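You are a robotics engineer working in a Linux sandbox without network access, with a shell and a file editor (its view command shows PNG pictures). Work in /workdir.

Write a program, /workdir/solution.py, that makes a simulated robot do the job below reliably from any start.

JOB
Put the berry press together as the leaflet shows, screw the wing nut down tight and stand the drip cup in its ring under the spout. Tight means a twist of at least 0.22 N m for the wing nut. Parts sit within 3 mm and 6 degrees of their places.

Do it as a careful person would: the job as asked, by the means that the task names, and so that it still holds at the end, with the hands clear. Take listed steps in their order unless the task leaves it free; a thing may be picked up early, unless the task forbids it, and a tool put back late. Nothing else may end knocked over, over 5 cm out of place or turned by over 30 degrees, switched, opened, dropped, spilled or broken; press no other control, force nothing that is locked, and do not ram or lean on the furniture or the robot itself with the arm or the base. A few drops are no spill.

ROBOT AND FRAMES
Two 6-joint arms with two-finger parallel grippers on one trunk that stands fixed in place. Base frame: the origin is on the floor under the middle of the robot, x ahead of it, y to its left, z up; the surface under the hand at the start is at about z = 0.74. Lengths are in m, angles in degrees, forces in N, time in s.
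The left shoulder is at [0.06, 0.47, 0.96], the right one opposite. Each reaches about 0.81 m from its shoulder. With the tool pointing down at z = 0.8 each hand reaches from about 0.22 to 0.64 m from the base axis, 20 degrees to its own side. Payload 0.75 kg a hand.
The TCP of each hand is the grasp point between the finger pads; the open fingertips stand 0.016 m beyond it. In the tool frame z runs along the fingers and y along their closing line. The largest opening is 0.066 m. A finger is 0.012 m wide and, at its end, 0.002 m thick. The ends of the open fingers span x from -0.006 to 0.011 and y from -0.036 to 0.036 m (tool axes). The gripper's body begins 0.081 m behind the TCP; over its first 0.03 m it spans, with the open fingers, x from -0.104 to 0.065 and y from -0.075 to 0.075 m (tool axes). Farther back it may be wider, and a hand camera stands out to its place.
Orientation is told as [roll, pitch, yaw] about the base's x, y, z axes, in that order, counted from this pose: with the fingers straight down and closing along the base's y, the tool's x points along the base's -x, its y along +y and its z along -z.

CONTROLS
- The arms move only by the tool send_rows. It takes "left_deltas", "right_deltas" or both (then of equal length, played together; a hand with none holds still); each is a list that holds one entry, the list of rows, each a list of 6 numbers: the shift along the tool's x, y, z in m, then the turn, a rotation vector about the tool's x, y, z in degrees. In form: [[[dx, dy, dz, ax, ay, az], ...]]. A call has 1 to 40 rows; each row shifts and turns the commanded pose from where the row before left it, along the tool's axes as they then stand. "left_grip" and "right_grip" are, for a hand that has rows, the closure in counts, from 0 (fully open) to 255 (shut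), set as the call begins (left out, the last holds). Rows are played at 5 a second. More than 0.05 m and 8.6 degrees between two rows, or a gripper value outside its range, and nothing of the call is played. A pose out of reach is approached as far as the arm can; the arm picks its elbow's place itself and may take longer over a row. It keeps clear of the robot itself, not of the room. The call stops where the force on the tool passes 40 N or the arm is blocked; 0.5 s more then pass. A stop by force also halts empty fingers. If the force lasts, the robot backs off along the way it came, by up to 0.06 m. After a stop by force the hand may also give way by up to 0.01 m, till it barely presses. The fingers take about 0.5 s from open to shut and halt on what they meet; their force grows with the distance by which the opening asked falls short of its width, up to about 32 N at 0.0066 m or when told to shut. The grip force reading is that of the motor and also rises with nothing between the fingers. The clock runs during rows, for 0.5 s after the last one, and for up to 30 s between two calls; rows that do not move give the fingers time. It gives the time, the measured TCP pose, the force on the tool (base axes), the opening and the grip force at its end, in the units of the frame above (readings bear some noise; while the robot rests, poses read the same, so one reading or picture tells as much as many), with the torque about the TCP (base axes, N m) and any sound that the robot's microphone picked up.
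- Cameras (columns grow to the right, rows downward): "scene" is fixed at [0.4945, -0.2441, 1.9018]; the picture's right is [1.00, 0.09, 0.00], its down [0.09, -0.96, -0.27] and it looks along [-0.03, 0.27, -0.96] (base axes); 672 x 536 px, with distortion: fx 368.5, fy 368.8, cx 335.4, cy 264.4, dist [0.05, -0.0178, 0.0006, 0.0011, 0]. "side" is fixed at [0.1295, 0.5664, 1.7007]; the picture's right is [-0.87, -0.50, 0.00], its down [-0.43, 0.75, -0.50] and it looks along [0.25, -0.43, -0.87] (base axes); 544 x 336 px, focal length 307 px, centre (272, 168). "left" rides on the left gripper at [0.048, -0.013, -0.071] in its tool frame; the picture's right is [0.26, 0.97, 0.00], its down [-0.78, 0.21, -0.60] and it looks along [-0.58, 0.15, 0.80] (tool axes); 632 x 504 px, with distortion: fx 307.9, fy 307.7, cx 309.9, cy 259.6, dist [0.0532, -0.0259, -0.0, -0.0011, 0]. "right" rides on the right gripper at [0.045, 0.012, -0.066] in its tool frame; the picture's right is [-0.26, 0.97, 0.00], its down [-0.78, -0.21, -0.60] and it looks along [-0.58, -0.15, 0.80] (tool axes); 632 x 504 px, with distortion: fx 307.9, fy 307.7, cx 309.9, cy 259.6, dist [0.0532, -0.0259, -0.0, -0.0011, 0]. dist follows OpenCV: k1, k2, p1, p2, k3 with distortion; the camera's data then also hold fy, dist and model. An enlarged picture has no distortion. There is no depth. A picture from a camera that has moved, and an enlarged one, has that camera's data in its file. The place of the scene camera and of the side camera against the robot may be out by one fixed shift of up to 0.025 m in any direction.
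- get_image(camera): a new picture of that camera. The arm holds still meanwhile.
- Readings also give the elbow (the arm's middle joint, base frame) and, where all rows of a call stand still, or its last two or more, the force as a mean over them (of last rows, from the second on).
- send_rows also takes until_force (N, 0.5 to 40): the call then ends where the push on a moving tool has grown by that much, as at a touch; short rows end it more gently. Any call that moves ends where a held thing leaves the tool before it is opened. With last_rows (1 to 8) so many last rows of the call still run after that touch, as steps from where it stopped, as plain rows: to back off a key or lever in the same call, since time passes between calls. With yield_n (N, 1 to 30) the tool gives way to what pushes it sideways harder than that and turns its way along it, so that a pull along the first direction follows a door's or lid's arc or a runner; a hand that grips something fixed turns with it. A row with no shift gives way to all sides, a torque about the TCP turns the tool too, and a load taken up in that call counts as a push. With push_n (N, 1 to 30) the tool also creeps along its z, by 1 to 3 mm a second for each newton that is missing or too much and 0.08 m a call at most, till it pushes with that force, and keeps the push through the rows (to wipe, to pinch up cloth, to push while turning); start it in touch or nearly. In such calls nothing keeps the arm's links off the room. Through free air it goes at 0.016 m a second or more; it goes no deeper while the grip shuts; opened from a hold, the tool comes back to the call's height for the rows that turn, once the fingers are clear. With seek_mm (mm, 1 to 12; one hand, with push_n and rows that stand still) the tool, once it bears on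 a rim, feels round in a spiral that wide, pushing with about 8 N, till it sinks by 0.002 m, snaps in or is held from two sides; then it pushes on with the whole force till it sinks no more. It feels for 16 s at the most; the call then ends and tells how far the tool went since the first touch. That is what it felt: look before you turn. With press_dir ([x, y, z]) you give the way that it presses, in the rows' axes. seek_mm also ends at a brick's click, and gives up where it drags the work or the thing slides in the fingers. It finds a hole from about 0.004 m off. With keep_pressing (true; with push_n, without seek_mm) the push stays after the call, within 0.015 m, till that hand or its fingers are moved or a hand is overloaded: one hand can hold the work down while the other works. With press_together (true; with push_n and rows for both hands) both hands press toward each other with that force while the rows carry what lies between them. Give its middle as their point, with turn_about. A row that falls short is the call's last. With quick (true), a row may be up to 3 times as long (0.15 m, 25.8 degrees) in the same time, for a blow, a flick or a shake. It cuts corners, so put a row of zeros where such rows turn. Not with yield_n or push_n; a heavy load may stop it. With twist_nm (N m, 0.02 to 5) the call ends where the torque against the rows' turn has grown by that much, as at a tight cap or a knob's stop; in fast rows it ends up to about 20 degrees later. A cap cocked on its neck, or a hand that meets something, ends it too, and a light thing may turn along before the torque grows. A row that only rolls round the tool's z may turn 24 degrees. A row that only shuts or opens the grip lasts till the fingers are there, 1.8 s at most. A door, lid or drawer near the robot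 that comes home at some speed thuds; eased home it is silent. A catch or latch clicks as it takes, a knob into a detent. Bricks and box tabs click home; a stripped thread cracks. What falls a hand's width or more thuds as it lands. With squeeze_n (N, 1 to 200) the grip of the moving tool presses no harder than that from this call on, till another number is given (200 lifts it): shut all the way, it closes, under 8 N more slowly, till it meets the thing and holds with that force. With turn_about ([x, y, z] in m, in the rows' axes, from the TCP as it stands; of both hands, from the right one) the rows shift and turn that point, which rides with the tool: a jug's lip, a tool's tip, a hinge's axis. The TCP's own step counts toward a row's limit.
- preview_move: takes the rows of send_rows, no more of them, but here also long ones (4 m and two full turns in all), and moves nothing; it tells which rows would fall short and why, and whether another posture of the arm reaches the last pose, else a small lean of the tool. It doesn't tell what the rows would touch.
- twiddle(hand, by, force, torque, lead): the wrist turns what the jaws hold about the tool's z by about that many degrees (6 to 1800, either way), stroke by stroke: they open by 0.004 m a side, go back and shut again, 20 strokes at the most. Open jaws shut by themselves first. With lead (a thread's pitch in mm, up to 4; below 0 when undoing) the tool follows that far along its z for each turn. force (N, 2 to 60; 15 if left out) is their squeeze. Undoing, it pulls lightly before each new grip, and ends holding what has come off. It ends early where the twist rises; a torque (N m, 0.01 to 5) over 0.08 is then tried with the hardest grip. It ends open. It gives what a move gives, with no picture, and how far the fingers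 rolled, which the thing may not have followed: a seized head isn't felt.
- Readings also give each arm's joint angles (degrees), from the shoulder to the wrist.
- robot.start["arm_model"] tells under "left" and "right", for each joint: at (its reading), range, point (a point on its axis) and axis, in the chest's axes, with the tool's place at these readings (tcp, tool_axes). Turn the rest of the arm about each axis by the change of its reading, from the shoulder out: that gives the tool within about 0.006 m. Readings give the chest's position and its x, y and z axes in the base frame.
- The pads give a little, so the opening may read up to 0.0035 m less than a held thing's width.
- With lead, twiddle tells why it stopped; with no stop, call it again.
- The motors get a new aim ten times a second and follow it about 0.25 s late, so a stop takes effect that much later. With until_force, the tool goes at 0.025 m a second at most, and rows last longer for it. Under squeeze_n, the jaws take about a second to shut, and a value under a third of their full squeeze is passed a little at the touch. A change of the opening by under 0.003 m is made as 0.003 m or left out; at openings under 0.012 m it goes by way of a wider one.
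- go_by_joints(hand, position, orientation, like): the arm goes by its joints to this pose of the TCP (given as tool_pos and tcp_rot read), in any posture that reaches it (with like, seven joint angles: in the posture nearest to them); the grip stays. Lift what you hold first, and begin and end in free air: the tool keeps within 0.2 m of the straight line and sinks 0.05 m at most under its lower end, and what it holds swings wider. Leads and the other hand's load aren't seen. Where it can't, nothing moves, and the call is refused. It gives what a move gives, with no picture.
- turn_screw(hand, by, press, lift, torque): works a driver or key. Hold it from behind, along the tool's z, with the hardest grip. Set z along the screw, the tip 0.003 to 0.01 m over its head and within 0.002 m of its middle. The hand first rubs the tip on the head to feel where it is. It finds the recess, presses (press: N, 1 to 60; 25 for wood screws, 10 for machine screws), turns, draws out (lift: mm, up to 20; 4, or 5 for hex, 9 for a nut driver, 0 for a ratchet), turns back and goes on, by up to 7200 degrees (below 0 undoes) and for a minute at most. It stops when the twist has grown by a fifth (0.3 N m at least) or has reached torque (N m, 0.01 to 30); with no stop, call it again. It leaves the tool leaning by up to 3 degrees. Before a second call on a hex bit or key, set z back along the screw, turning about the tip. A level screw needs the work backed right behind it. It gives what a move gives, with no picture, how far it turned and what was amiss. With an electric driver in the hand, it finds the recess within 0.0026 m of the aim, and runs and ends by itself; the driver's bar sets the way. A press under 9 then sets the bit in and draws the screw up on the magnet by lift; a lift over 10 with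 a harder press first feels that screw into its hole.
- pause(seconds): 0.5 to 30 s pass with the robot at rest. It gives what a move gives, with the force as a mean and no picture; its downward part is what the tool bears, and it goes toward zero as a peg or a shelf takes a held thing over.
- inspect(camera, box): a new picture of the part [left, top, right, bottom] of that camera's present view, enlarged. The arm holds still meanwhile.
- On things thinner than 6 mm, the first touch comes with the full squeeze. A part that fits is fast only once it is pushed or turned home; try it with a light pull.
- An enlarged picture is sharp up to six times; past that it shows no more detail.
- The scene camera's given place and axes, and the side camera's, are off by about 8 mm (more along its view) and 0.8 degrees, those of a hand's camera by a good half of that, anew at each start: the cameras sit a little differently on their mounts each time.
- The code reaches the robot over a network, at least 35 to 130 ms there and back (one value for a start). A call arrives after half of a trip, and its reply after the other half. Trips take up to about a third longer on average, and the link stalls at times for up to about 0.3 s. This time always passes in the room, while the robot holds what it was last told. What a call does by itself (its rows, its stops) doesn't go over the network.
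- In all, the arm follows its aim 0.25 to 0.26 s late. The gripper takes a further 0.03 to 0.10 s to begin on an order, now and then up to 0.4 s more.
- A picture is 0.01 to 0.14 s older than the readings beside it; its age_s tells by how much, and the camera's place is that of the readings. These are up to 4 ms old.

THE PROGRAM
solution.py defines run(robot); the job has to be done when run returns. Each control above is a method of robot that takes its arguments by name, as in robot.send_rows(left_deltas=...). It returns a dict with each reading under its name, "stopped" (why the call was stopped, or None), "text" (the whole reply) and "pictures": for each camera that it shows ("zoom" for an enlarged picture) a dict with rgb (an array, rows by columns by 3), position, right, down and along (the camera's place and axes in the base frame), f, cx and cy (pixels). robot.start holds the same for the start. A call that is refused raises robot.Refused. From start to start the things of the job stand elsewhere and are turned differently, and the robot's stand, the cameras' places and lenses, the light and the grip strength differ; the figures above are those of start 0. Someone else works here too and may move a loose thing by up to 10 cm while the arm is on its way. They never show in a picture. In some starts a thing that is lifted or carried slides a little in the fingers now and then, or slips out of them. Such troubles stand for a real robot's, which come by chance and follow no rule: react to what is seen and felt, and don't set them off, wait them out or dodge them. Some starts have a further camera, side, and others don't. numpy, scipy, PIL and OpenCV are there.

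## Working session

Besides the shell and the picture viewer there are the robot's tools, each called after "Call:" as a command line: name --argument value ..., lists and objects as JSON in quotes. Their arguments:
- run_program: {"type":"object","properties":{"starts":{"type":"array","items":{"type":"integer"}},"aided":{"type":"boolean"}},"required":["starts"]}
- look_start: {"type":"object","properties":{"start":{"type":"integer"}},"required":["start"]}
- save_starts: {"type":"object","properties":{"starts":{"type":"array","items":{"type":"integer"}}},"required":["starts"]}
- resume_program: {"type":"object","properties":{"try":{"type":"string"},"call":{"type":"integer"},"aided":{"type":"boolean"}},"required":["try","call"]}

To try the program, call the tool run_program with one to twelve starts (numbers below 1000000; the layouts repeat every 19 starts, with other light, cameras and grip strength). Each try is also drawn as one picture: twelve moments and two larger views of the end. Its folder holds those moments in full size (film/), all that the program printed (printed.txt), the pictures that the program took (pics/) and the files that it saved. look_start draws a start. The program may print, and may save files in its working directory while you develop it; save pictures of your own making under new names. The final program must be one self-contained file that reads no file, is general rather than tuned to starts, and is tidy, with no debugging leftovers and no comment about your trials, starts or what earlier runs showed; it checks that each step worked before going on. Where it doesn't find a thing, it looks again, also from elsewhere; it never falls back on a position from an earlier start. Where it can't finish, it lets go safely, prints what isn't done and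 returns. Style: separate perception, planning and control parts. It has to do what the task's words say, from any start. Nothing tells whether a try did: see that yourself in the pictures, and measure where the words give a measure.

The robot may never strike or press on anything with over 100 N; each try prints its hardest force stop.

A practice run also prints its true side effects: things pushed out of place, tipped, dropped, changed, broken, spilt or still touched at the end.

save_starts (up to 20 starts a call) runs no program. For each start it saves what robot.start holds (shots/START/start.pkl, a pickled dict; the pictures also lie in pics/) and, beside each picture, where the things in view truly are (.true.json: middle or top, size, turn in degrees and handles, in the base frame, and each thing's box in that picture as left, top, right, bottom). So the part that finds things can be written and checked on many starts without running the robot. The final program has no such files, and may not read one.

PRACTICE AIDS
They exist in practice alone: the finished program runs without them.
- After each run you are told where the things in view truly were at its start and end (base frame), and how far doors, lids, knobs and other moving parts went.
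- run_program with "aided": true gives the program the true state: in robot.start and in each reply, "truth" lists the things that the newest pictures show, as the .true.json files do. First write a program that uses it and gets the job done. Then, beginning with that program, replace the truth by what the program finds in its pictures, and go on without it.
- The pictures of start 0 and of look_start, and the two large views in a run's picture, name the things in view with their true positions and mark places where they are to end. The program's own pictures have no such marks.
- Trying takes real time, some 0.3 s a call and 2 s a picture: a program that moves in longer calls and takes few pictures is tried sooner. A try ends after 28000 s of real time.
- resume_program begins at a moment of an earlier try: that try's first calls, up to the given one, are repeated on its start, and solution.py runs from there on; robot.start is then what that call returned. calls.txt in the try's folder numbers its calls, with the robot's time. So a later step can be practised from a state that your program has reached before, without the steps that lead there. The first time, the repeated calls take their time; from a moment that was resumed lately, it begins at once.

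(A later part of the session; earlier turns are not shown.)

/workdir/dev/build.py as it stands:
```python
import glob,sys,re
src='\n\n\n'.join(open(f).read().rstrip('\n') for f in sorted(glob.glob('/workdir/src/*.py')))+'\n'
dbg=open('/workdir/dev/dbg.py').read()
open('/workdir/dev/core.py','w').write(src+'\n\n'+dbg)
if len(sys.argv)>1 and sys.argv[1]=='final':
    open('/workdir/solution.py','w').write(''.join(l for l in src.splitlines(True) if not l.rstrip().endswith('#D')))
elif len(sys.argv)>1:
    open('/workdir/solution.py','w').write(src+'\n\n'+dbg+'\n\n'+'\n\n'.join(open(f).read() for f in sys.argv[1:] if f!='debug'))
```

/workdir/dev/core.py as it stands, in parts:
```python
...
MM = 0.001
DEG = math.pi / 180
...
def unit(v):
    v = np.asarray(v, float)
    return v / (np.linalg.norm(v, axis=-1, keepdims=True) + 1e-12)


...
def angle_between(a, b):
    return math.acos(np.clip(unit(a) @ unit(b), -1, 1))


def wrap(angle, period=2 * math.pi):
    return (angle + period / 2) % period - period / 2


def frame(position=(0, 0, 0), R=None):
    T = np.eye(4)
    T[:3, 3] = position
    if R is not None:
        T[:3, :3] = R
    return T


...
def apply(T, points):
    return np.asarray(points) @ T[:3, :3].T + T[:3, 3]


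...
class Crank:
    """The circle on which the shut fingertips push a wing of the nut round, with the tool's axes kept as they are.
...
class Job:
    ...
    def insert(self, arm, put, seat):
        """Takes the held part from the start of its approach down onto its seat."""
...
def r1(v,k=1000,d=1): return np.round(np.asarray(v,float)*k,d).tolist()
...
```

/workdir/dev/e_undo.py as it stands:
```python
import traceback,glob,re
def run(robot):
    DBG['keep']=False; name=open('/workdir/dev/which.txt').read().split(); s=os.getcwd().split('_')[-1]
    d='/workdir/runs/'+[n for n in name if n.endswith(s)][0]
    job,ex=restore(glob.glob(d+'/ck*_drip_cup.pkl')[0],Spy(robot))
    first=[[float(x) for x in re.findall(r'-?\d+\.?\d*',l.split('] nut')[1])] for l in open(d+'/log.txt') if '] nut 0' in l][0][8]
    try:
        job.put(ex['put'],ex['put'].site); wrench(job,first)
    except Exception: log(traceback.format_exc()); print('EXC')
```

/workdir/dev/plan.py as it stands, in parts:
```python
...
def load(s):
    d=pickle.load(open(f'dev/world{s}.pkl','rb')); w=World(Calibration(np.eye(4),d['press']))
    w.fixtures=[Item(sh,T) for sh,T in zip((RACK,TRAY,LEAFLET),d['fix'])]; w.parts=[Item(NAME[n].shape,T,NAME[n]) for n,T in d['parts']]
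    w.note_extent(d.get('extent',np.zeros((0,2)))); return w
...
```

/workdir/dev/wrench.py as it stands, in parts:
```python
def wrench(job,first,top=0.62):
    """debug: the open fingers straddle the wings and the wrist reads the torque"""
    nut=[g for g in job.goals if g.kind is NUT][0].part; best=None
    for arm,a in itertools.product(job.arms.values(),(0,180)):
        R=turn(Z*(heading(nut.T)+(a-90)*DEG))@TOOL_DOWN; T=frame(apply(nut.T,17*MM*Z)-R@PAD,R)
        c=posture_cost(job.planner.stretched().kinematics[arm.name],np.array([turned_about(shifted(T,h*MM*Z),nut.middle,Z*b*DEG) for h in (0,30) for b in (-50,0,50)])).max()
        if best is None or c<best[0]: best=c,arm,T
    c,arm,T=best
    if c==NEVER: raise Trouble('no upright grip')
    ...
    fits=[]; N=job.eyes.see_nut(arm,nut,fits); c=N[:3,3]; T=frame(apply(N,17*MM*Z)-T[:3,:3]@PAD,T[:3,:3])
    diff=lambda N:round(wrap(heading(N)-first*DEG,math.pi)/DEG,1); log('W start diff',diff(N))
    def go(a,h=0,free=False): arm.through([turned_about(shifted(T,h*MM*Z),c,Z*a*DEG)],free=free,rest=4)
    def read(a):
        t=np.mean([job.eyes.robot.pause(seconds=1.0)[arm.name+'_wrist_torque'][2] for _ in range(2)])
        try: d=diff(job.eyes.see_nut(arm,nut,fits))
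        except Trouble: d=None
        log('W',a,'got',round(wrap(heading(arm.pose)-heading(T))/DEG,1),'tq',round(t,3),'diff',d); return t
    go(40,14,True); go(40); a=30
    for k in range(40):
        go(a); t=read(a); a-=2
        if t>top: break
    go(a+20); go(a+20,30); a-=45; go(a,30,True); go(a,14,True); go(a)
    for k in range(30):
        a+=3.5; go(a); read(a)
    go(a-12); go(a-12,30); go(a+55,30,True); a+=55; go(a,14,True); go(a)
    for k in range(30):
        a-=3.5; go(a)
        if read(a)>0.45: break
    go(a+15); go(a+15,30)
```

```bash
cd /workdir; export OMP_NUM_THREADS=1; cat > dev/tw4.py <<'EOF'
import sys; sys.path.insert(0,'dev')
from core import *
R=pickle.load(open('dev/tw.pkl','rb'))
curve=lambda d:np.interp(-d,[-3,5,9,13,17,20,23.5,25.5,28,32,45],[0.03,.1,.14,.19,.24,.29,.39,.49,.62,.85,1.6])
rows=[]
for r in R:
    N,D=r['N'],np.array([d for d in r['D'] if len(d)>=11]); Fr=r['Fr'][-1]
    bias=Fr[1:].mean(0); swing=(Fr[3:].sum(0)-Fr[1:3].sum(0))/4
    diff=(N[-1][8]-N[0][8]+90)%180-90
    a=D[-1,0]*DEG; rad=D[-1,2]*MM; F=bias-D[-1,5:8]
    w=a+wrap(N[-1][8]*DEG-a+20*DEG,math.pi)-20*DEG
    u=np.array([math.cos(w),math.sin(w),0]); n=np.array([math.sin(w),-math.cos(w),0])
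    cr=Crank('left',r['axes']); A=r['axes']
    tool=frame(np.array([rad*math.cos(a),rad*math.sin(a),D[-1,3]*MM])-A@cr.contact,A)
    pts=[]
    for z in np.arange(16,-15,-1.):
        s=(16-z)/52
        for x in (-1.2-18.7*s,8.5+10.4*s):
            for y in (-1,1): pts.append((x,y*(1.7+22.8*s),z))
    P=apply(tool,np.array(pts)*MM); P=P[(P[:,2]<22.5*MM)&(P[:,2]>7.7*MM)]
    c=P[np.argmax(P@n)]; ah=unit(np.array([c[1],-c[0],0])); lev=np.hypot(c[0],c[1])
    est=lev*(F@ah-abs(swing@ah))
    rows.append((r['name'],r['hand'][0],round(angle_between(A[:,2],-Z)/DEG),int(D[-1,0]),round((a-w)/DEG),'c u/n/z',r1([c@u,c@n,c[2]],d=0),'F n/u/z',r1([F@n,F@u,F[2]],1,0),'sw',r1([swing@n,swing@u],1,0),'est',D[-1,4],round(est,2),'diff',round(diff),'T',round(curve(diff),2)))
for x in sorted(rows,key=lambda x:x[3]): print(*x)
EOF
python3 dev/tw4.py
```

```text
032_start25 l 15 -169 21 c u/n/z [39.0, -8.0, 22.0] F n/u/z [17.0, 15.0, -7.0] sw [-7.0, -11.0] est 0.43 0.42 diff -41 T 1.39
049_start59 l 15 -155 21 c u/n/z [35.0, -5.0, 22.0] F n/u/z [20.0, 15.0, -3.0] sw [-10.0, -9.0] est 0.43 0.39 diff -26 T 0.52
051_start63 l 15 -155 20 c u/n/z [34.0, -5.0, 22.0] F n/u/z [19.0, 14.0, -4.0] sw [-9.0, -8.0] est 0.43 0.38 diff -26 T 0.5
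043_start51 l 15 -151 25 c u/n/z [34.0, -8.0, 22.0] F n/u/z [20.0, 15.0, -5.0] sw [-10.0, -10.0] est 0.42 0.38 diff -25 T 0.48
032_start29 l 15 -150 27 c u/n/z [33.0, -9.0, 22.0] F n/u/z [21.0, 19.0, -6.0] sw [-10.0, -10.0] est 0.5 0.44 diff -28 T 0.59
037_start44 l 15 -147 28 c u/n/z [33.0, -10.0, 22.0] F n/u/z [19.0, 15.0, -3.0] sw [-10.0, -9.0] est 0.41 0.36 diff -26 T 0.51
049_start60 l 15 -135 25 c u/n/z [28.0, -6.0, 22.0] F n/u/z [26.0, 10.0, 0.0] sw [-15.0, -5.0] est 0.42 0.34 diff -25 T 0.45
034_start34 r 20 -131 17 c u/n/z [29.0, -4.0, 22.0] F n/u/z [17.0, -14.0, -14.0] sw [3.0, -13.0] est 0.43 0.4 diff -26 T 0.53
034_start32 l 15 -130 30 c u/n/z [27.0, -9.0, 22.0] F n/u/z [25.0, 13.0, -2.0] sw [-12.0, -6.0] est 0.49 0.4 diff -25 T 0.46
048_start56 l 30 -130 18 c u/n/z [29.0, -6.0, 22.0] F n/u/z [30.0, 6.0, -4.0] sw [-18.0, -3.0] est 0.45 0.38 diff -28 T 0.64
049_start55 r 20 -129 19 c u/n/z [28.0, -5.0, 22.0] F n/u/z [19.0, -18.0, -15.0] sw [3.0, -14.0] est 0.41 0.43 diff -28 T 0.61
048_start53 r 20 -128 19 c u/n/z [27.0, -5.0, 22.0] F n/u/z [16.0, -6.0, -17.0] sw [3.0, -13.0] est 0.43 0.38 diff -26 T 0.52
030_start41 l 15 -125 34 c u/n/z [24.0, -11.0, 22.0] F n/u/z [26.0, 10.0, 1.0] sw [-15.0, -5.0] est 0.44 0.34 diff -24 T 0.42
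049_start61 l 15 -125 21 c u/n/z [29.0, -6.0, 22.0] F n/u/z [27.0, 8.0, -1.0] sw [-14.0, -3.0] est 0.5 0.42 diff -26 T 0.53
037_start31 l 15 -124 21 c u/n/z [33.0, -8.0, 22.0] F n/u/z [24.0, 6.0, -1.0] sw [-13.0, -3.0] est 0.44 0.38 diff -26 T 0.54
048_start52 l 15 -122 23 c u/n/z [26.0, -6.0, 22.0] F n/u/z [24.0, 8.0, -5.0] sw [-12.0, -2.0] est 0.44 0.35 diff -24 T 0.39
029_start33 l 15 -112 31 c u/n/z [22.0, -8.0, 22.0] F n/u/z [28.0, 8.0, 2.0] sw [-14.0, -3.0] est 0.46 0.33 diff -22 T 0.34
030_start38 l 30 -110 26 c u/n/z [47.0, -14.0, 22.0] F n/u/z [26.0, 6.0, -6.0] sw [-15.0, 1.0] est 0.58 0.6 diff -30 T 0.72
043_start50 l 15 -110 31 c u/n/z [22.0, -9.0, 22.0] F n/u/z [26.0, 9.0, 1.0] sw [-13.0, -2.0] est 0.47 0.34 diff -22 T 0.34
037_start42 l 15 -109 33 c u/n/z [21.0, -10.0, 22.0] F n/u/z [25.0, 10.0, -0.0] sw [-14.0, -2.0] est 0.43 0.31 diff -22 T 0.36
032_start27 l 45 -103 48 c u/n/z [22.0, -21.0, 22.0] F n/u/z [23.0, 9.0, -7.0] sw [-13.0, -4.0] est 0.41 0.32 diff -15 T 0.21
030_start24 l 0 -55 26 c u/n/z [31.0, -5.0, 22.0] F n/u/z [20.0, -1.0, -2.0] sw [-10.0, 9.0] est 0.4 0.33 diff -36 T 1.08
043_start48 l 15 -46 31 c u/n/z [29.0, -9.0, 22.0] F n/u/z [16.0, -0.0, -5.0] sw [-8.0, 11.0] est 0.44 0.32 diff -33 T 0.88
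037_start43 l 5 -40 24 c u/n/z [31.0, -5.0, 22.0] F n/u/z [17.0, -5.0, -1.0] sw [-7.0, 12.0] est 0.42 0.33 diff -21 T 0.31
051_start62 l 0 -40 23 c u/n/z [30.0, -4.0, 22.0] F n/u/z [15.0, 1.0, -12.0] sw [-7.0, 12.0] est 0.45 0.3 diff -17 T 0.24
029_start35 l 0 -27 21 c u/n/z [31.0, -5.0, 22.0] F n/u/z [9.0, 13.0, -1.0] sw [-3.0, 13.0] est 0.45 0.32 diff -19 T 0.27
051_start73 l 0 -26 22 c u/n/z [30.0, -5.0, 22.0] F n/u/z [13.0, 4.0, -3.0] sw [-3.0, 13.0] est 0.43 0.4 diff -21 T 0.31
029_start23 l 15 19 21 c u/n/z [39.0, -4.0, 22.0] F n/u/z [17.0, 20.0, -2.0] sw [9.0, 10.0] est 0.43 0.36 diff -61 T 1.6
048_start57 l 30 21 19 c u/n/z [42.0, -5.0, 22.0] F n/u/z [24.0, 16.0, -2.0] sw [13.0, 10.0] est 0.57 0.52 diff -43 T 1.47
034_start30 r 15 23 30 c u/n/z [32.0, -8.0, 22.0] F n/u/z [21.0, 1.0, -4.0] sw [-10.0, 9.0] est 0.54 0.45 diff -22 T 0.35
043_start49 r 10 25 30 c u/n/z [30.0, -7.0, 22.0] F n/u/z [21.0, -2.0, -2.0] sw [-11.0, 10.0] est 0.44 0.36 diff -20 T 0.29
043_start46 l 45 26 10 c u/n/z [51.0, 2.0, 16.0] F n/u/z [27.0, 11.0, -1.0] sw [15.0, 8.0] est 0.61 0.63 diff -29 T 0.67
051_start65 l 45 28 18 c u/n/z [47.0, -4.0, 17.0] F n/u/z [29.0, 18.0, -3.0] sw [15.0, 10.0] est 0.71 0.7 diff -32 T 0.87
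048_start58 l 30 36 19 c u/n/z [47.0, -6.0, 14.0] F n/u/z [26.0, 10.0, -0.0] sw [16.0, 7.0] est 0.48 0.47 diff -27 T 0.57
034_start36 r 20 42 32 c u/n/z [29.0, -9.0, 22.0] F n/u/z [17.0, -5.0, 1.0] sw [-8.0, 12.0] est 0.42 0.33 diff -18 T 0.26
051_start64 r 20 54 27 c u/n/z [30.0, -8.0, 22.0] F n/u/z [10.0, 5.0, -5.0] sw [-7.0, 13.0] est 0.41 0.25 diff -18 T 0.26
032_start26 r 25 59 32 c u/n/z [29.0, -11.0, 22.0] F n/u/z [11.0, 6.0, -6.0] sw [-7.0, 13.0] est 0.42 0.34 diff -18 T 0.26
032_start47 r 20 59 28 c u/n/z [30.0, -11.0, 22.0] F n/u/z [13.0, 9.0, -5.0] sw [-4.0, 15.0] est 0.46 0.43 diff -29 T 0.68
037_start45 r 25 59 29 c u/n/z [30.0, -10.0, 22.0] F n/u/z [12.0, 4.0, -12.0] sw [-6.0, 14.0] est 0.41 0.35 diff -14 T 0.2
```

```bash
cd /workdir; python3 - <<'EOF'
s=open('dev/wrench.py').read()
i=s.index("    go(a+20); go(a+20,30)")
s=s[:i]+"    go(a+20); go(a+20,30)\n"
s=s.replace("go(40); a=30","go(40); a=32").replace("a-=2\n","a-=1.5\n").replace("top=0.62","top=0.7")
open('dev/wrench.py','w').write(s)
EOF
echo 051_start63 049_start55 049_start61 043_start50 048_start57 037_start45 > dev/which.txt
python3 dev/build.py dev/wrench.py dev/e_undo.py; for r in $(cat dev/which.txt); do ls runs/$r/ck*drip_cup*; done
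```

```text
runs/051_start63/ck0720_drip_cup.pkl
runs/049_start55/ck0821_drip_cup.pkl
runs/049_start61/ck0741_drip_cup.pkl
runs/043_start50/ck0789_drip_cup.pkl
runs/048_start57/ck0787_drip_cup.pkl
runs/037_start45/ck0834_drip_cup.pkl
```

Call:
resume_program --try "051_start63" --call 720

```text
start 63: the program ran to its end; ended at 1406 s after 19 calls; force stops 0; side effects: none; picture: runs/055_start63/film.png
truly, at the start (base frame, m): sieve disc middle [0.411, -0.14, 0.759], turned -91.0 degrees; basket stave middle [0.336, 0.602, 0.779], turned -80.0 degrees; basket stave middle [0.291, 0.177, 0.779], turned -72.0 degrees; basket stave middle [0.465, 0.325, 0.787], turned 38.0 degrees; basket stave middle [0.343, 0.408, 0.787], turned 4.0 degrees; basket stave middle [0.63, 0.357, 0.779], turned -133.0 degrees; basket stave middle [0.606, 0.209, 0.779], turned 158.0 degrees; basket stave middle [0.275, 0.238, 0.779], turned 178.0 degrees; basket stave middle [0.646, 0.071, 0.779], turned -96.0 degrees; steel hoop middle [0.511, 0.481, 0.761], turned -84.0 degrees; press plate middle [0.527, -0.193, 0.778], turned -87.0 degrees; spacer block middle [0.304, -0.425, 0.745], turned 48.0 degrees; spacer block middle [0.409, -0.389, 0.745], turned 57.0 degrees; thrust washer middle [0.518, -0.29, 0.76], turned -91.0 degrees; drip cup middle [0.653, -0.28, 0.765], turned -144.0 degrees; wing nut middle [0.621, -0.09, 0.76], turned 146.0 degrees
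truly, at the end (base frame, m): sieve disc middle [0.438, 0.119, 0.825], turned -171.0 degrees; basket stave middle [0.477, 0.081, 0.853], turned 135.0 degrees; basket stave middle [0.438, 0.175, 0.853], turned 90.0 degrees; basket stave middle [0.477, 0.159, 0.853], turned -135.0 degrees; basket stave middle [0.438, 0.065, 0.853], turned -90.0 degrees; basket stave middle [0.493, 0.12, 0.853], turned -180.0 degrees; basket stave middle [0.383, 0.12, 0.853], turned 180.0 degrees; basket stave middle [0.399, 0.159, 0.853], turned 135.0 degrees; basket stave middle [0.399, 0.081, 0.853], turned -135.0 degrees; steel hoop middle [0.437, 0.119, 0.881], turned 90.0 degrees; press plate middle [0.437, 0.12, 0.866], turned -166.0 degrees; spacer block middle [0.438, 0.121, 0.912], turned -89.0 degrees; spacer block middle [0.437, 0.12, 0.901], turned -79.0 degrees; thrust washer middle [0.438, 0.119, 0.922], turned 30.0 degrees; drip cup middle [0.439, -0.014, 0.775], turned -114.0 degrees; wing nut middle [0.438, 0.12, 0.938], turned -175.0 degrees
EXC
```

Call:
resume_program --try "049_start55" --call 821

```text
start 55: the program ran to its end; ended at 1674 s after 71 calls; force stops 0; side effects: none; picture: runs/056_start55/film.png
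truly, at the start (base frame, m): sieve disc middle [0.358, -0.366, 0.759], turned -1.0 degrees; basket stave middle [0.319, 0.398, 0.747], turned -153.0 degrees; basket stave middle [0.36, 0.161, 0.787], turned 0.0 degrees; basket stave middle [0.366, 0.428, 0.779], turned 104.0 degrees; basket stave middle [0.596, 0.174, 0.787], turned 35.0 degrees; basket stave middle [0.582, 0.054, 0.779], turned 46.0 degrees; basket stave middle [0.285, -0.097, 0.779], turned 49.0 degrees; basket stave middle [0.291, 0.195, 0.787], turned -5.0 degrees; basket stave middle [0.631, 0.014, 0.779], turned -102.0 degrees; steel hoop middle [0.526, 0.322, 0.76], turned 81.0 degrees; press plate middle [0.383, -0.48, 0.778], turned -77.0 degrees; spacer block middle [0.62, -0.13, 0.745], turned -48.0 degrees; spacer block middle [0.517, -0.416, 0.753], turned 19.0 degrees; thrust washer middle [0.476, -0.534, 0.76], turned -88.0 degrees; drip cup middle [0.635, -0.243, 0.757], turned 28.0 degrees; wing nut middle [0.604, -0.459, 0.76], turned 76.0 degrees
truly, at the end (base frame, m): sieve disc middle [0.438, -0.081, 0.825], turned -107.0 degrees; basket stave middle [0.438, -0.135, 0.853], turned 90.0 degrees; basket stave middle [0.438, -0.025, 0.853], turned -90.0 degrees; basket stave middle [0.477, -0.041, 0.853], turned -135.0 degrees; basket stave middle [0.399, -0.119, 0.853], turned 45.0 degrees; basket stave middle [0.383, -0.08, 0.853], turned 0.0 degrees; basket stave middle [0.477, -0.119, 0.853], turned 135.0 degrees; basket stave middle [0.493, -0.08, 0.853], turned 0.0 degrees; basket stave middle [0.399, -0.041, 0.853], turned 135.0 degrees; steel hoop middle [0.438, -0.08, 0.881], turned -90.0 degrees; press plate middle [0.438, -0.08, 0.866], turned 165.0 degrees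; spacer block middle [0.439, -0.08, 0.912], turned -49.0 degrees; spacer block middle [0.438, -0.08, 0.901], turned -105.0 degrees; thrust washer middle [0.438, -0.08, 0.922], turned 164.0 degrees; drip cup middle [0.439, -0.211, 0.775], turned 133.0 degrees; wing nut middle [0.438, -0.08, 0.938], turned 27.0 degrees
```

```bash
cd /workdir; for r in 055 056; do grep -h "\] W\|Error\|Trouble" runs/$r*/log.txt | cut -c1-170; done
```

```text
    raise Trouble(f"there is no clear way for the {arm.name} arm")
<run_path>.Trouble: there is no clear way for the left arm
[844 c844] W start diff -27.5
[848 c850] W 32 got 31.8 tq 0.02 diff -27.2
[851 c854] W 30.5 got 30.6 tq 0.01 diff -27.2
[858 c858] W 29.0 got 29.0 tq 0.04 diff -27.1
[863 c862] W 27.5 got 27.5 tq 0.035 diff -27.2
[870 c866] W 26.0 got 26.7 tq 0.08 diff -27.2
[878 c870] W 24.5 got 26.4 tq 0.28 diff -27.2
[886 c874] W 23.0 got 25.9 tq 0.39 diff -27.8
[894 c878] W 21.5 got 25.2 tq 0.55 diff -28.4
[901 c882] W 20.0 got 24.2 tq 0.65 diff -29.2
[909 c886] W 18.5 got 23.2 tq 0.68 diff -30.2
[918 c890] W 17.0 got 22.1 tq 0.745 diff -31.2
```

```bash
cd /workdir; ls; wc -l src/*; cat dev/wrench.py; cat dev/e_undo.py
```

```text
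dev
pics
runs
shots
solution.py
src
src_027
src_030
src_032
src_034
src_036
src_042
src_047
src_049
src_v1
start0
    35 src/00_head.py
   263 src/10_geometry.py
    78 src/15_kinematics.py
   145 src/20_models.py
   374 src/30_vision.py
    28 src/32_mosaic.py
    46 src/35_calibration.py
   132 src/36_world.py
   148 src/37_detect.py
   225 src/38_eyes.py
    66 src/40_goals.py
   535 src/42_planner.py
   217 src/50_arm.py
   533 src/60_job.py
  2825 total
def wrench(job,first,top=0.7):
    """debug: the open fingers straddle the wings and the wrist reads the torque"""
    nut=[g for g in job.goals if g.kind is NUT][0].part; best=None
    for arm,a in itertools.product(job.arms.values(),(0,180)):
        R=turn(Z*(heading(nut.T)+(a-90)*DEG))@TOOL_DOWN; T=frame(apply(nut.T,17*MM*Z)-R@PAD,R)
        c=posture_cost(job.planner.stretched().kinematics[arm.name],np.array([turned_about(shifted(T,h*MM*Z),nut.middle,Z*b*DEG) for h in (0,30) for b in (-50,0,50)])).max()
        if best is None or c<best[0]: best=c,arm,T
    c,arm,T=best
    if c==NEVER: raise Trouble('no upright grip')
    job.travel(arm,arm.kin.solve(turned_about(shifted(T,30*MM*Z),nut.middle,Z*40*DEG))); arm.set_opening(60*MM)
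    fits=[]; N=job.eyes.see_nut(arm,nut,fits); c=N[:3,3]; T=frame(apply(N,17*MM*Z)-T[:3,:3]@PAD,T[:3,:3])
    diff=lambda N:round(wrap(heading(N)-first*DEG,math.pi)/DEG,1); log('W start diff',diff(N))
    def go(a,h=0,free=False): arm.through([turned_about(shifted(T,h*MM*Z),c,Z*a*DEG)],free=free,rest=4)
    def read(a):
        t=np.mean([job.eyes.robot.pause(seconds=1.0)[arm.name+'_wrist_torque'][2] for _ in range(2)])
        try: d=diff(job.eyes.see_nut(arm,nut,fits))
        except Trouble: d=None
        log('W',a,'got',round(wrap(heading(arm.pose)-heading(T))/DEG,1),'tq',round(t,3),'diff',d); return t
    go(40,14,True); go(40); a=32
    for k in range(40):
        go(a); t=read(a); a-=1.5
        if t>top: break
    go(a+20); go(a+20,30)
import traceback,glob,re
def run(robot):
    DBG['keep']=False; name=open('/workdir/dev/which.txt').read().split(); s=os.getcwd().split('_')[-1]
    d='/workdir/runs/'+[n for n in name if n.endswith(s)][0]
    job,ex=restore(glob.glob(d+'/ck*_drip_cup.pkl')[0],Spy(robot))
    first=[[float(x) for x in re.findall(r'-?\d+\.?\d*',l.split('] nut')[1])] for l in open(d+'/log.txt') if '] nut 0' in l][0][8]
    try:
        job.put(ex['put'],ex['put'].site); wrench(job,first)
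    except Exception: log(traceback.format_exc()); print('EXC')
```

```bash
cd /workdir; cat src/60_job.py
```

```text
# ======================================================================================
# Control: the steps of the job
# ======================================================================================

PARKED = {"left": np.array([35, -30, 75, 0, 100, 0]) * DEG, "right": np.array([-35, -30, 75, 0, 100, 0]) * DEG}

FINAL_TWIST = 0.40  # N m: well over the leaflet's 0.22, and too little to drag the press along

SEARCH_POINTS = np.array([(x, y, TABLE_Z) for x, y in ((0.3, 0.1), (0.3, 0.45), (0.55, 0.5), (0.58, 0.2))])

TRIAL_RADII = np.array([0, 0, 1, 1, 1.2, 1.4, 0, 1.6, 1.8, 2, 1, 2.2, 2.4, 2.6, 1.5, 2.8, 3, 3.2]) * MM


class Job:
    def __init__(self, robot):
        self.arms = {hand: Arm(robot, hand) for hand in HANDS}
        self.eyes = Eyes(robot)
        self.world, self.planner, self.active = None, None, None
        self.goals, self.tight, self.troubles, self.searched = [], False, [], {}

    def travel(self, arm, q):
        """Moves an arm through free air, once the other is out of the way."""
        if self.active is not arm:
            self.park()
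        self.active = arm
        if np.isnan(q).any():
            raise Trouble(f"the {arm.name} arm cannot reach")
        arm.follow(self.planner.route(arm, q))

    def park(self):
        """Takes the working arm out of the way and out of the scene camera's view."""
        arm = self.active
        if arm is not None:
            if not arm.has_part():
                arm.held, end = None, self.planner.way_out(arm)
                if end is not None:
                    arm.through([end], free=False)
            arm.follow(self.planner.route(arm, PARKED[arm.name]))
            arm.anchor()
        self.active = None

    def prepare(self):
        """Clears the view, surveys the table and measures the errors of both arms."""
        if self.world is None:
            for arm in self.arms.values():
                arm.follow([arm.q - np.array([0, 8, 0, 0, 0, 0]) * DEG, PARKED[arm.name]])
            self.eyes.survey()
            self.world = self.eyes.world
            self.planner = Planner(self.world, {hand: arm.kin for hand, arm in self.arms.items()})
        for arm in self.arms.values():
            arm.calibration = self.world.calibration
            self.calibrate(arm)
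        for hand, arm in self.arms.items():
            arm.kin = self.planner.kinematics[hand] = arm.kin.with_limits(arm.offsets, arm.offsets)
        self.eyes.settle_survey()
        self.goals = [goal for step in leaflet_goals(self.world.press) for goal in self.planner.hardest_first(step)]
        return True

    def calibrate(self, arm):
        """Looks at the press from three different postures, and from more if it is hard to make out."""
        visited, good = [], 0
        for distances in ((0.30, 0.26, 0.28), (0.24, 0.33)):
            looks = []
            for distance in distances:
                visited.append(self.planner.new_vantage(arm, apply(self.world.press, DISH_FLOOR * Z), distance, visited))
                self.travel(arm, visited[-1])
                looks.append((self.eyes.hand_view(arm), copy.copy(arm)))
            self.eyes.learn_mount(arm, [view for view, _ in looks])
            for view, then in looks:
                then.camera = arm.camera
                good += self.eyes.calibrate(then, view)
                log("offsets", arm.name, r1(arm.offsets, 1 / DEG), r1(then.q, 1 / DEG, 0))  #D
            if good >= 2:
                return
        raise Trouble(f"the {arm.name} hand's camera does not find the press")

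    def approach(self, plan, parts):
        """Has a chain of holds planned for one of the parts, and goes over it with a hand near that part.

        Returns the chain, or None if there is none.
        """
        chain, planner = plan(parts), self.planner.stretched()
        for _ in range(4):
            if chain is None:
                break
            log("=====", describe(chain))  #D
            take = chain[0]
            arm, part, tool = self.arms[take.hand], take.site, take.tool(take.pose)
            self.travel(arm, planner.stand_off(arm, take))
            part.fresh = False
            self.eyes.see_part(arm, part, neighbours=True)
            chain = plan([part], [arm.name], tool) or plan(parts)
            if chain and (chain[0].hand, chain[0].site) == (arm.name, part):
                take = chain[0]
                near = shifted(take.tool(take.pose), 1.2 * APPROACH * take.room)
                if (np.linalg.norm(step_between(tool, near)[3:]) > 25 * DEG
                        or planner.line_gap(arm, near, take.opening) < 2 * MM):
                    self.travel(arm, planner.stand_off(arm, take))
                log("chain", describe(chain))  #D
                return chain
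        return None

    def reach(self, take):
        """Brings the fingers to just in front of a part, after a last look at it; returns the tool's pose on it."""
        arm, part = self.arms[take.hand], take.site
        relative = inverse(part.T) @ take.pose
        arm.set_opening(take.opening)
        arm.through([shifted(take.tool(take.pose), share * APPROACH * take.room) for share in (1.2, 1)], 20 * MM)
        self.eyes.see_part(arm, part)
        check_truth(self, part, "near")  #D
        tool = take.tool(part.T @ relative)
        arm.through([shifted(tool, distance * MM * take.room) for distance in (30, 18)])
        arm.through([shifted(tool, 6 * MM * take.room)])
        return tool

    def drag(self, hold):
        """Hooks a fingertip into a part and slides it along the table."""
        arm, part, shift = self.arms[hold.hand], hold.site, hold.lift[0]
        tool = self.reach(hold)
        hooked = shifted(tool, -HOOK_DEPTH * Z)
        log("drag from", r1(arm.miss(tool, FINGERTIP)), r1(arm.force, 1), r1(arm.q, 1 / DEG), r1(hold.lift[0]))  #D
        arm.through([tool, hooked], 4 * MM, free=False)
        log("hooked", r1(arm.miss(tool, FINGERTIP)), r1(arm.force, 1))  #D
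        snap("hooked", self.eyes.hand_view(arm), [])  #D
        arm.through([shifted(hooked, shift)], 5 * MM, free=False)
        log("dragged", r1(arm.miss(shifted(tool, shift), FINGERTIP)), r1(arm.force, 1))  #D
        snap("dragged", self.eyes.hand_view(arm), [])  #D
        arm.through([shifted(tool, shift + APPROACH * Z)], free=False)
        before, part.T = part.middle, shifted(part.T, shift)
        self.survey(part.kind)
        if any(np.linalg.norm(other.middle - before) < 10 * MM for other in self.world.loose(part.kind)):
            raise Trouble(f"the {part.kind.name} has not followed the fingertips")

    def pick(self, take):
        """Takes up a part."""
        arm, part = self.arms[take.hand], take.site
        part.T = take.pose
        tool = self.reach(take)
        arm.through([tool], free=False)
        log("at part", r1(arm.pose[:3, :3].T @ arm.miss(tool, PAD)))  #D
        arm.close(part.kind, take.width)
        log("closed", r1([arm.opening, take.width]))  #D
        if not -4.5 * MM < arm.opening - take.width < 3 * MM:
            arm.release(take)
            self.world.letdowns.append(part)
            raise Trouble(f"the fingers did not close on the {part.kind.name}")
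        arm.held, arm.take, arm.grasp = part, take, pinched(part, inverse(part.T) @ arm.pose, take.grasp)
        arm.through([shifted(tool, step) for step in take.lift], free=False)
        if part.kind is HOOP:
            self.check_grasp(arm, self.eyes.hand_view(arm))

    def check_grasp(self, arm, view):
        """Looks at the part in the fingers; tells whether it can be made out. A hoop that has begun to tip will go on."""
        seen = self.eyes.see_held(arm, view)
        swivel = angle_between(arm.grasp[:3, 2], arm.take.grasp[:3, 2])
        if arm.held.kind is HOOP and swivel > (12 + 3 * len(self.troubles)) * DEG:
            snap("droop", view, [(arm.held.shape, arm.held_pose)])  #D
            raise Trouble("the hoop hangs down in the fingers")
        return seen

    def hoist(self, arm):
        arm.through([self.planner.raised(arm, arm.aimed_pose)], 20 * MM, free=False)

    def lay_back(self, arm):
        """Leaves the held part where it was taken. While it props the hand up, the hand draws away from its far end."""
        (first, *onward), away = self.planner.way_back(arm)
        self.travel(arm, arm.kin.solve(first))
        drawn = 0.0
        with contextlib.suppress(Trouble):
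            for T in onward:
                arm.through([shifted(T, drawn * away)], 8 * MM, free=False)
                drawn += np.clip(2 * (arm.miss(arm.aimed_pose, PAD)[2] - 8 * MM), 0, 25 * MM)
                log("  lay", r1(arm.miss(arm.aimed_pose, PAD)), r1([drawn]), r1(arm.force, 1))  #D
        arm.release(arm.take)

    def sight(self, arm, put):
        """Looks at the held part and the press; returns the part's seat as it appears to this arm."""
        for _ in range(2):
            view = self.eyes.hand_view(arm)
            held = self.check_grasp(arm, view)
            press = self.eyes.see_press(arm, view) if put.site.in_press else None
            keep_look(self, arm, view, press)  #D
            if press is None:
                return put.pose
            if held and press.quality > 0.5:
                return press.T @ inverse(self.world.press) @ put.pose
            if held and press.seen < 0.05:
                return put.pose
        raise Trouble(f"the {arm.held.kind.name} and its place cannot be made out")

    def hover(self, arm, put):
        """Carries the held part to the start of its approach; returns its seat as seen from there.

        The hoop may tip in the fingers, so it comes to the press from high above, after a look at it.
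        """
        start = arm.holding_at(shifted(put.pose, put.site.approach[0]))
        if arm.held.kind is HOOP and put.site.in_press:
            self.hoist(arm)
            self.travel(arm, arm.kin.solve(self.planner.raised(arm, start)))
            self.check_grasp(arm, self.eyes.hand_view(arm))
        self.travel(arm, arm.kin.solve(shifted(start, 8 * MM * Z)))
        arm.through([start])
        return self.sight(arm, put)

    def feel_in(self, arm, put, seat):
        """Tries spots round the seat, lightly, till the part passes the rim; returns the seat where it did."""
        entry, setbacks = put.site.entry, min(len(self.troubles), 3)
        for k, radius in enumerate(TRIAL_RADII):
            spot = shifted(seat, (1 + 0.25 * setbacks) * radius * turn((2.4 * k + len(self.troubles)) * Z) @ X)
            for height in (6, 3, 1) if k % 3 == 0 else (3, 1):
                arm.through([arm.holding_at(spot, entry + height * MM)])
            log("try", k, off(arm, seat))  #D
            if arm.lower(spot, max(entry - 11 * MM, -3 * MM)) < entry - min(6 * MM, 0.6 * entry):
                log("in", k, off(arm, seat))  #D
                return spot
            arm.through([arm.holding_at(spot, entry + (6 if k % 3 < 2 else 10) * MM)], 4 * MM, free=False)
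            if k % 3 == 2:
                seat = self.sight(arm, put)
        raise Trouble(f"the {arm.held.kind.name} does not go in")

    def insert(self, arm, put, seat):
        """Takes the held part from the start of its approach down onto its seat."""
        goal = put.site
        arm.through([arm.holding_at(shifted(seat, shift)) for shift in goal.approach[:-1]])
        arm.through([arm.holding_at(shifted(seat, goal.approach[-1]))])
        if arm.is_caught():
            raise Trouble(f"the {arm.name} hand is caught on the way to the {goal.kind.name}'s place")
        seat = self.sight(arm, put)
        checkpoint(self, goal.name, put=put, seat=seat)  #D
        if goal.in_press:
            seat = self.feel_in(arm, put, seat)
            for _ in range(6):
                before = arm.height_over(seat)
                if before < 9 * MM or arm.lower(seat, 4 * MM, 10 * MM) > before - 3 * MM:
                    break
        height = arm.lower(seat, -3 * MM if goal.in_press else -24 * MM)
        log("down", off(arm, seat))  #D
        if goal.in_press and height > np.clip(goal.entry - 10 * MM, 7 * MM, 18 * MM):
            raise Trouble(f"the {goal.kind.name} does not go all the way down")
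        if height < -15 * MM:
            raise Trouble(f"nothing bears the {goal.kind.name} there")
        if goal.kind is not CUP or not goal.in_press:
            arm.through([arm.holding_at(seat, height - 1 * MM)], free=False)

    def put(self, put, goal):
        """Leaves the held part where planned. If it has moved in the fingers, its way to the goal is planned anew."""
        arm = self.arms[put.hand]
        for _ in range(3):
            seat = self.hover(arm, put)
            slip = step_between(put.grasp @ frame(PAD), arm.grasp @ frame(PAD))
            log("slip", rs(slip))  #D
            if np.linalg.norm(slip[:3]) < 4 * MM and np.linalg.norm(slip[3:]) < 5 * DEG:
                break
            planned, put = put, self.planner.plan_held(arm, goal, put.site is goal) or put
            log("anew", describe([put]))  #D
            if put is planned:
                break
        else:
            seat = self.hover(arm, put)
        try:
            self.insert(arm, put, seat)
        except Trouble:
            if goal.kind is not HOOP:
                arm.through([arm.holding_at(shifted(seat, shift)) for shift in put.site.approach[::-1]], free=False)
            raise
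        self.let_go(arm, put)

    def let_go(self, arm, put):
        part, goal = arm.held, put.site
        part.T = put.pose if goal.in_press else self.world.rest(part.kind, arm.held_pose, 9 * Z)
        part.placed, part.fresh, goal.part = goal.in_press, False, part
        arm.release(put)
        if not goal.in_press:
            return
        seat, step = self.eyes.see_seated(arm, part)
        if sits(part.kind, step):
            return
        if part.kind is CUP and step is not None and len(self.troubles) < 4:
            self.take_out(arm, put, shifted(seat, step[:3] + np.cross(step[3:], CUP.height * Z)))
            raise Trouble("the drip cup rides on the edge of its ring")
        self.inspect(arm, goal)

    def take_out(self, arm, put, pose):
        """Grips the part that has just been let go, at the pose where it is seen, and takes it back along its approach."""
        goal, tool = put.site, arm.holding_at(pose)
        arm.through([shifted(tool, 8 * MM * put.room)])
        arm.through([tool], free=False)
        arm.close(goal.kind, put.width)
        arm.held, goal.part = goal.part, None
        arm.held.placed = False
        arm.through([shifted(tool, shift) for shift in goal.approach[::-1]], free=False)

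    def inspect(self, arm, goal):
        """Looks from elsewhere at a part that was not seen to sit. If it then turns up loose, its goal is open again."""
        part, visited = goal.part, [arm.q]
        for _ in range(2):
            visited.append(self.planner.new_vantage(arm, part.middle, 0.2, visited))
            self.travel(arm, visited[-1])
            if sits(part.kind, self.eyes.see_seated(arm, part)[1]):
                return
        log("DOUBT", goal.name)  #D
        self.world.parts.remove(part)
        self.survey()
        if not self.world.lacks(part.kind):
            goal.part = None
            raise Trouble(f"the {part.kind.name} has not stayed in its place")
        goal.doubtful = True
        self.world.parts.append(part)

    def run_down(self, arm, crank, nut, look):
        """Cranks the nut down its thread till about a turn is left; returns its foot as it appears to this arm.

        The fingertips begin on the far side, and after each trouble behind the other wing.
        """
        T = look()
        angle = heading(T) + 90 * DEG
        angle += math.pi * (len(self.troubles) + (np.dot([math.cos(angle), math.sin(angle), 0], crank.slant) < 0))
        for rise in (40, 22, 0):
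            arm.through([crank.tool(T[:3, 3] + rise * MM * Z, angle)], free=rise > 0)
        for _ in range(14):
            turns = min((nut.T[2, 3] - self.world.press[2, 3] - STACK_TOP - 2.2 * MM) / PITCH, 1)
            if turns < 0.1:
                return T[:3, 3]
            shares = np.linspace(0, turns, math.ceil(36 * turns) + 1)[1:]
            arm.through([crank.tool(T[:3, 3] - share * PITCH * Z, angle - share * 2 * math.pi) for share in shares],
                        10 * MM, free=False)
            if turns < 1:
                return T[:3, 3] - turns * PITCH * Z
            T = look()
            if abs(wrap(angle - 12 * DEG - heading(T), math.pi)) > 35 * DEG:
                raise Trouble("the wing nut has not followed the fingertips")
        raise Trouble("the wing nut does not go down its thread")

    def draw_tight(self, arm, crank, foot, friction):
        """Pushes the wing on in short steps, each from where the fingertips have got to, till the twist is high enough."""
        bias, swing = friction
        twist, spun, before = 0.0, 0.0, apply(arm.pose, crank.contact) - foot
        for _ in range(110):
            lever_arm = apply(arm.pose, crank.contact) - foot
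            angle, radius = math.atan2(lever_arm[1], lever_arm[0]), np.linalg.norm(lever_arm[:2])
            ahead = np.array([math.sin(angle), -math.cos(angle), 0])
            twist = radius * ((bias - arm.force) @ ahead - abs(swing @ ahead))
            spun, before = spun + (lever_arm - before) @ ahead / crank.RADIUS, lever_arm
            log("  draw", round(angle / DEG), round(spun / DEG), r1([radius, lever_arm[2]]), "twist", round(twist, 2), r1(arm.force, 1), r1(arm.miss(arm.aimed_pose, FINGERTIP)))  #D
            if twist > FINAL_TWIST:
                return
            stray = crank.point(foot - Z * PITCH * min(spun / (2 * math.pi), 1), angle) - foot - lever_arm
            lag = arm.miss(arm.aimed_pose, FINGERTIP)
            if stray[2] < -7 * MM or lag[2] > 26 * MM:
                raise Trouble("the fingertips ride up on the wing nut")
            if spun > 2.2 * 2 * math.pi or np.linalg.norm(lag) > 88 * MM:
                break
            stride = 6.5 * MM if twist < 0.15 else (6.5 - 3.5 * abs(unit(swing) @ ahead)) * MM
            arm.through([shifted(arm.aimed_pose, stride * ahead + 0.5 * stray)], free=False)
        raise Trouble("the wing nut does not get tight")

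    def tighten(self, nut):
        """Screws the nut down with the shut fingertips behind one of its wings."""
        crank = self.planner.crank(nut.T[:3, 3])
        arm = self.arms[crank.hand]
        over = crank.tool(nut.T[:3, 3] + 40 * MM * Z, math.atan2(*(nut.T[:3, 3] - arm.kin.shoulder)[1::-1]))
        self.travel(arm, arm.kin.solve(over))
        arm.set_opening(0)
        friction, look = arm.friction(), functools.partial(self.eyes.see_nut, arm, nut, [])
        try:
            self.draw_tight(arm, crank, self.run_down(arm, crank, nut, look), friction)
        finally:
            eased = shifted(arm.pose, 4 * MM * unit(np.cross(Z, arm.pose[:3, 3] - nut.middle)))
            arm.through([eased], free=False)
            arm.through([shifted(eased, 40 * MM * Z), over], free=False)
        look()
        if nut.T[2, 3] - self.world.press[2, 3] > STACK_TOP + 4 * MM:
            raise Trouble("the wing nut is stuck above the washer")
        self.tight = True
        self.survey()
        return True

    def next_goal(self, kind):
        return next(goal for goal in self.goals if goal.kind is kind and goal.part is None)

    def carry(self, parts, planner, away=()):
        """Takes one of the parts one stage on its way; tells whether there was a way."""
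        goal = self.next_goal(parts[0].kind)
        chain = self.approach(functools.partial(planner.plan, goal, away=away), parts)
        if chain:
            self.pick(chain[0])
            self.put(chain[1], goal)
        return bool(chain)

    def pull(self, parts):
        """Drags one of the parts into reach; tells whether there was a way."""
        chain = self.approach(self.planner.drag, parts)
        if chain:
            self.drag(chain[0])
        return bool(chain)

    def fetch(self, parts, away=()):
        """Moves one of the parts on; tells whether there was a way. For a far one the arm stretches, or drags it."""
        means = [lambda: self.carry(parts, self.planner.stretched(), away), lambda: self.pull(parts)]
        if len(self.troubles) % 2:
            means.reverse()
        return self.carry(parts, self.planner, away) or any(attempt() for attempt in means)

    def make_room(self, parts, goal):
        """Carries off a part that may be in the way; tells whether there was one."""
        others, points = self.planner.in_the_way(parts, goal)
        return any(self.carry([other], self.planner, points) for other in others[:4])

    def find(self, kind):
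        """The loose parts of a kind. If none is known, looks again from above and then with the hands' cameras."""
        if not self.world.loose(kind):
            self.survey(kind)
        for arm, point in itertools.product(self.arms.values(), SEARCH_POINTS):
            if self.world.loose(kind):
                break
            with contextlib.suppress(Trouble):
                side, visited = np.sign(arm.kin.shoulder[1]), self.searched.setdefault((arm.name, *point), [])
                visited.append(self.planner.new_vantage(arm, point * [1, side, 1], 0.3, visited))
                self.travel(arm, visited[-1])
                arm.set_opening(FULL_OPENING)
                self.eyes.search(arm, kind)
        if not self.world.loose(kind):
            raise Missing(f"no {kind.name} is to be found")
        return self.world.loose(kind)

    def advance(self, goal):
        """Makes one move toward a goal; tells whether it is met."""
        if goal.part is None:
            parts = self.find(goal.kind)
            if not (self.fetch(parts) or self.make_room(parts, goal)):
                raise Missing(f"no {goal.kind.name} can be brought to its place")
        return goal.part is not None

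    def look_ahead(self):
        """Gets a part out from behind the press while it can still be reached; tells whether all is done that can be."""
        return not any(self.fetch([part], [self.world.press[:3, 3]]) for part in self.planner.shadowed(self.goals))

    def recover(self, direct):
        """Gets back to a known state: a held part is built in, or else put down and the table looked over again."""
        arm = self.active
        if arm is not None and arm.has_part():
            if arm.held.kind is HOOP and np.linalg.norm((arm.pose - self.world.press)[:2, 3]) < 0.2:
                self.hoist(arm)
            self.eyes.see_held(arm, self.eyes.hand_view(arm))
            goal = self.next_goal(arm.held.kind)
            direct = direct and goal is next(other for other in self.goals if other.part is None)
            put = None if goal.kind is HOOP else self.planner.plan_held(arm, goal, direct)
            if put is None:
                self.lay_back(arm)
            else:
                self.put(put, goal)
            if goal.part is not None:
                return
        if self.world is not None:
            self.survey()

    def survey(self, wanted=None):
        """Clears the view and looks the table over again."""
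        self.park()
        before = self.world.press
        self.eyes.survey(wanted)
        for goal in self.goals:
            goal.seat = self.world.press @ inverse(before) @ goal.seat

    def persist(self, name, step, tries):
        """Repeats a step till it tells that it is done, and recovers from trouble on the way."""
        self.troubles, upset = [], False
        for _ in range(tries):
            try:
                if upset:
                    self.recover(direct=len(self.troubles) % 2)
                upset = False
                if step():
                    return
            except (Trouble, np.linalg.LinAlgError) as trouble:
                print(f"{name}: {trouble}")
                log("TROUBLE", name, trouble)  #D
                self.troubles, upset = self.troubles + [trouble], True
                if sum(isinstance(earlier, Missing) for earlier in self.troubles) == 3:
                    break
        raise Trouble(f"{name} did not work out")

    def assemble(self):
        self.persist("looking round", self.prepare, 3)
        checkpoint(self, "ready")  #D
        with contextlib.suppress(Trouble):
            self.persist("looking ahead", self.look_ahead, 8)
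        for goal in self.goals:
            log("#####", goal.name)  #D
            self.persist(goal.name, functools.partial(self.advance, goal), 20)
            if goal.kind is NUT:
                checkpoint(self, "nut on")  #D
                with contextlib.suppress(Trouble):
                    self.persist("tightening", functools.partial(self.tighten, goal.part), 5)

    def finish(self):
        """Sets down what a hand still holds, takes the hands clear and tells what is not done."""
        for _ in range(2):
            with contextlib.suppress(Trouble):
                if self.active is not None and self.active.has_part():
                    self.recover(direct=False)
        with contextlib.suppress(Trouble):
            self.park()
        undone = [goal.name for goal in self.goals if goal.part is None] if self.goals else ["all steps"]
        undone += ["tightening the wing nut"] * (not self.tight)
        unsure = [goal.name for goal in self.goals if goal.doubtful]
        print("Not done: " + ", ".join(undone) if undone else "The press is together, the nut is tight, the cup is in its ring.")
        if unsure:
            print("Built in, but not seen to sit: " + ", ".join(unsure))


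def sits(kind, step):
    """Whether a part that is seen this step from its seat, if it is seen at all, is in its place."""
    return (step is not None and np.linalg.norm(step[:2]) < 3.5 * MM and abs(step[2]) < 4 * MM
            and np.linalg.norm(step[3:]) < (2.7 if kind is CUP else 4) * DEG)


def pinched(part, touch, planned):
    """The tool's pose in a part's frame once the fingers have squared and centred the part between them."""
    if part.kind.fold:
        touch = turned_about(touch, apply(touch, PAD), turn_vector(turn_between(touch[:3, 1], planned[:3, 1])))
    across = touch[:3, 1]
    return shifted(touch, across * (across @ (apply(planned, PAD) - apply(touch, PAD))))


def run(robot):
    job = Job(robot)
    try:
        job.assemble()
    except Trouble as trouble:
        print(f"Giving up: {trouble}")
    finally:
        job.finish()
```

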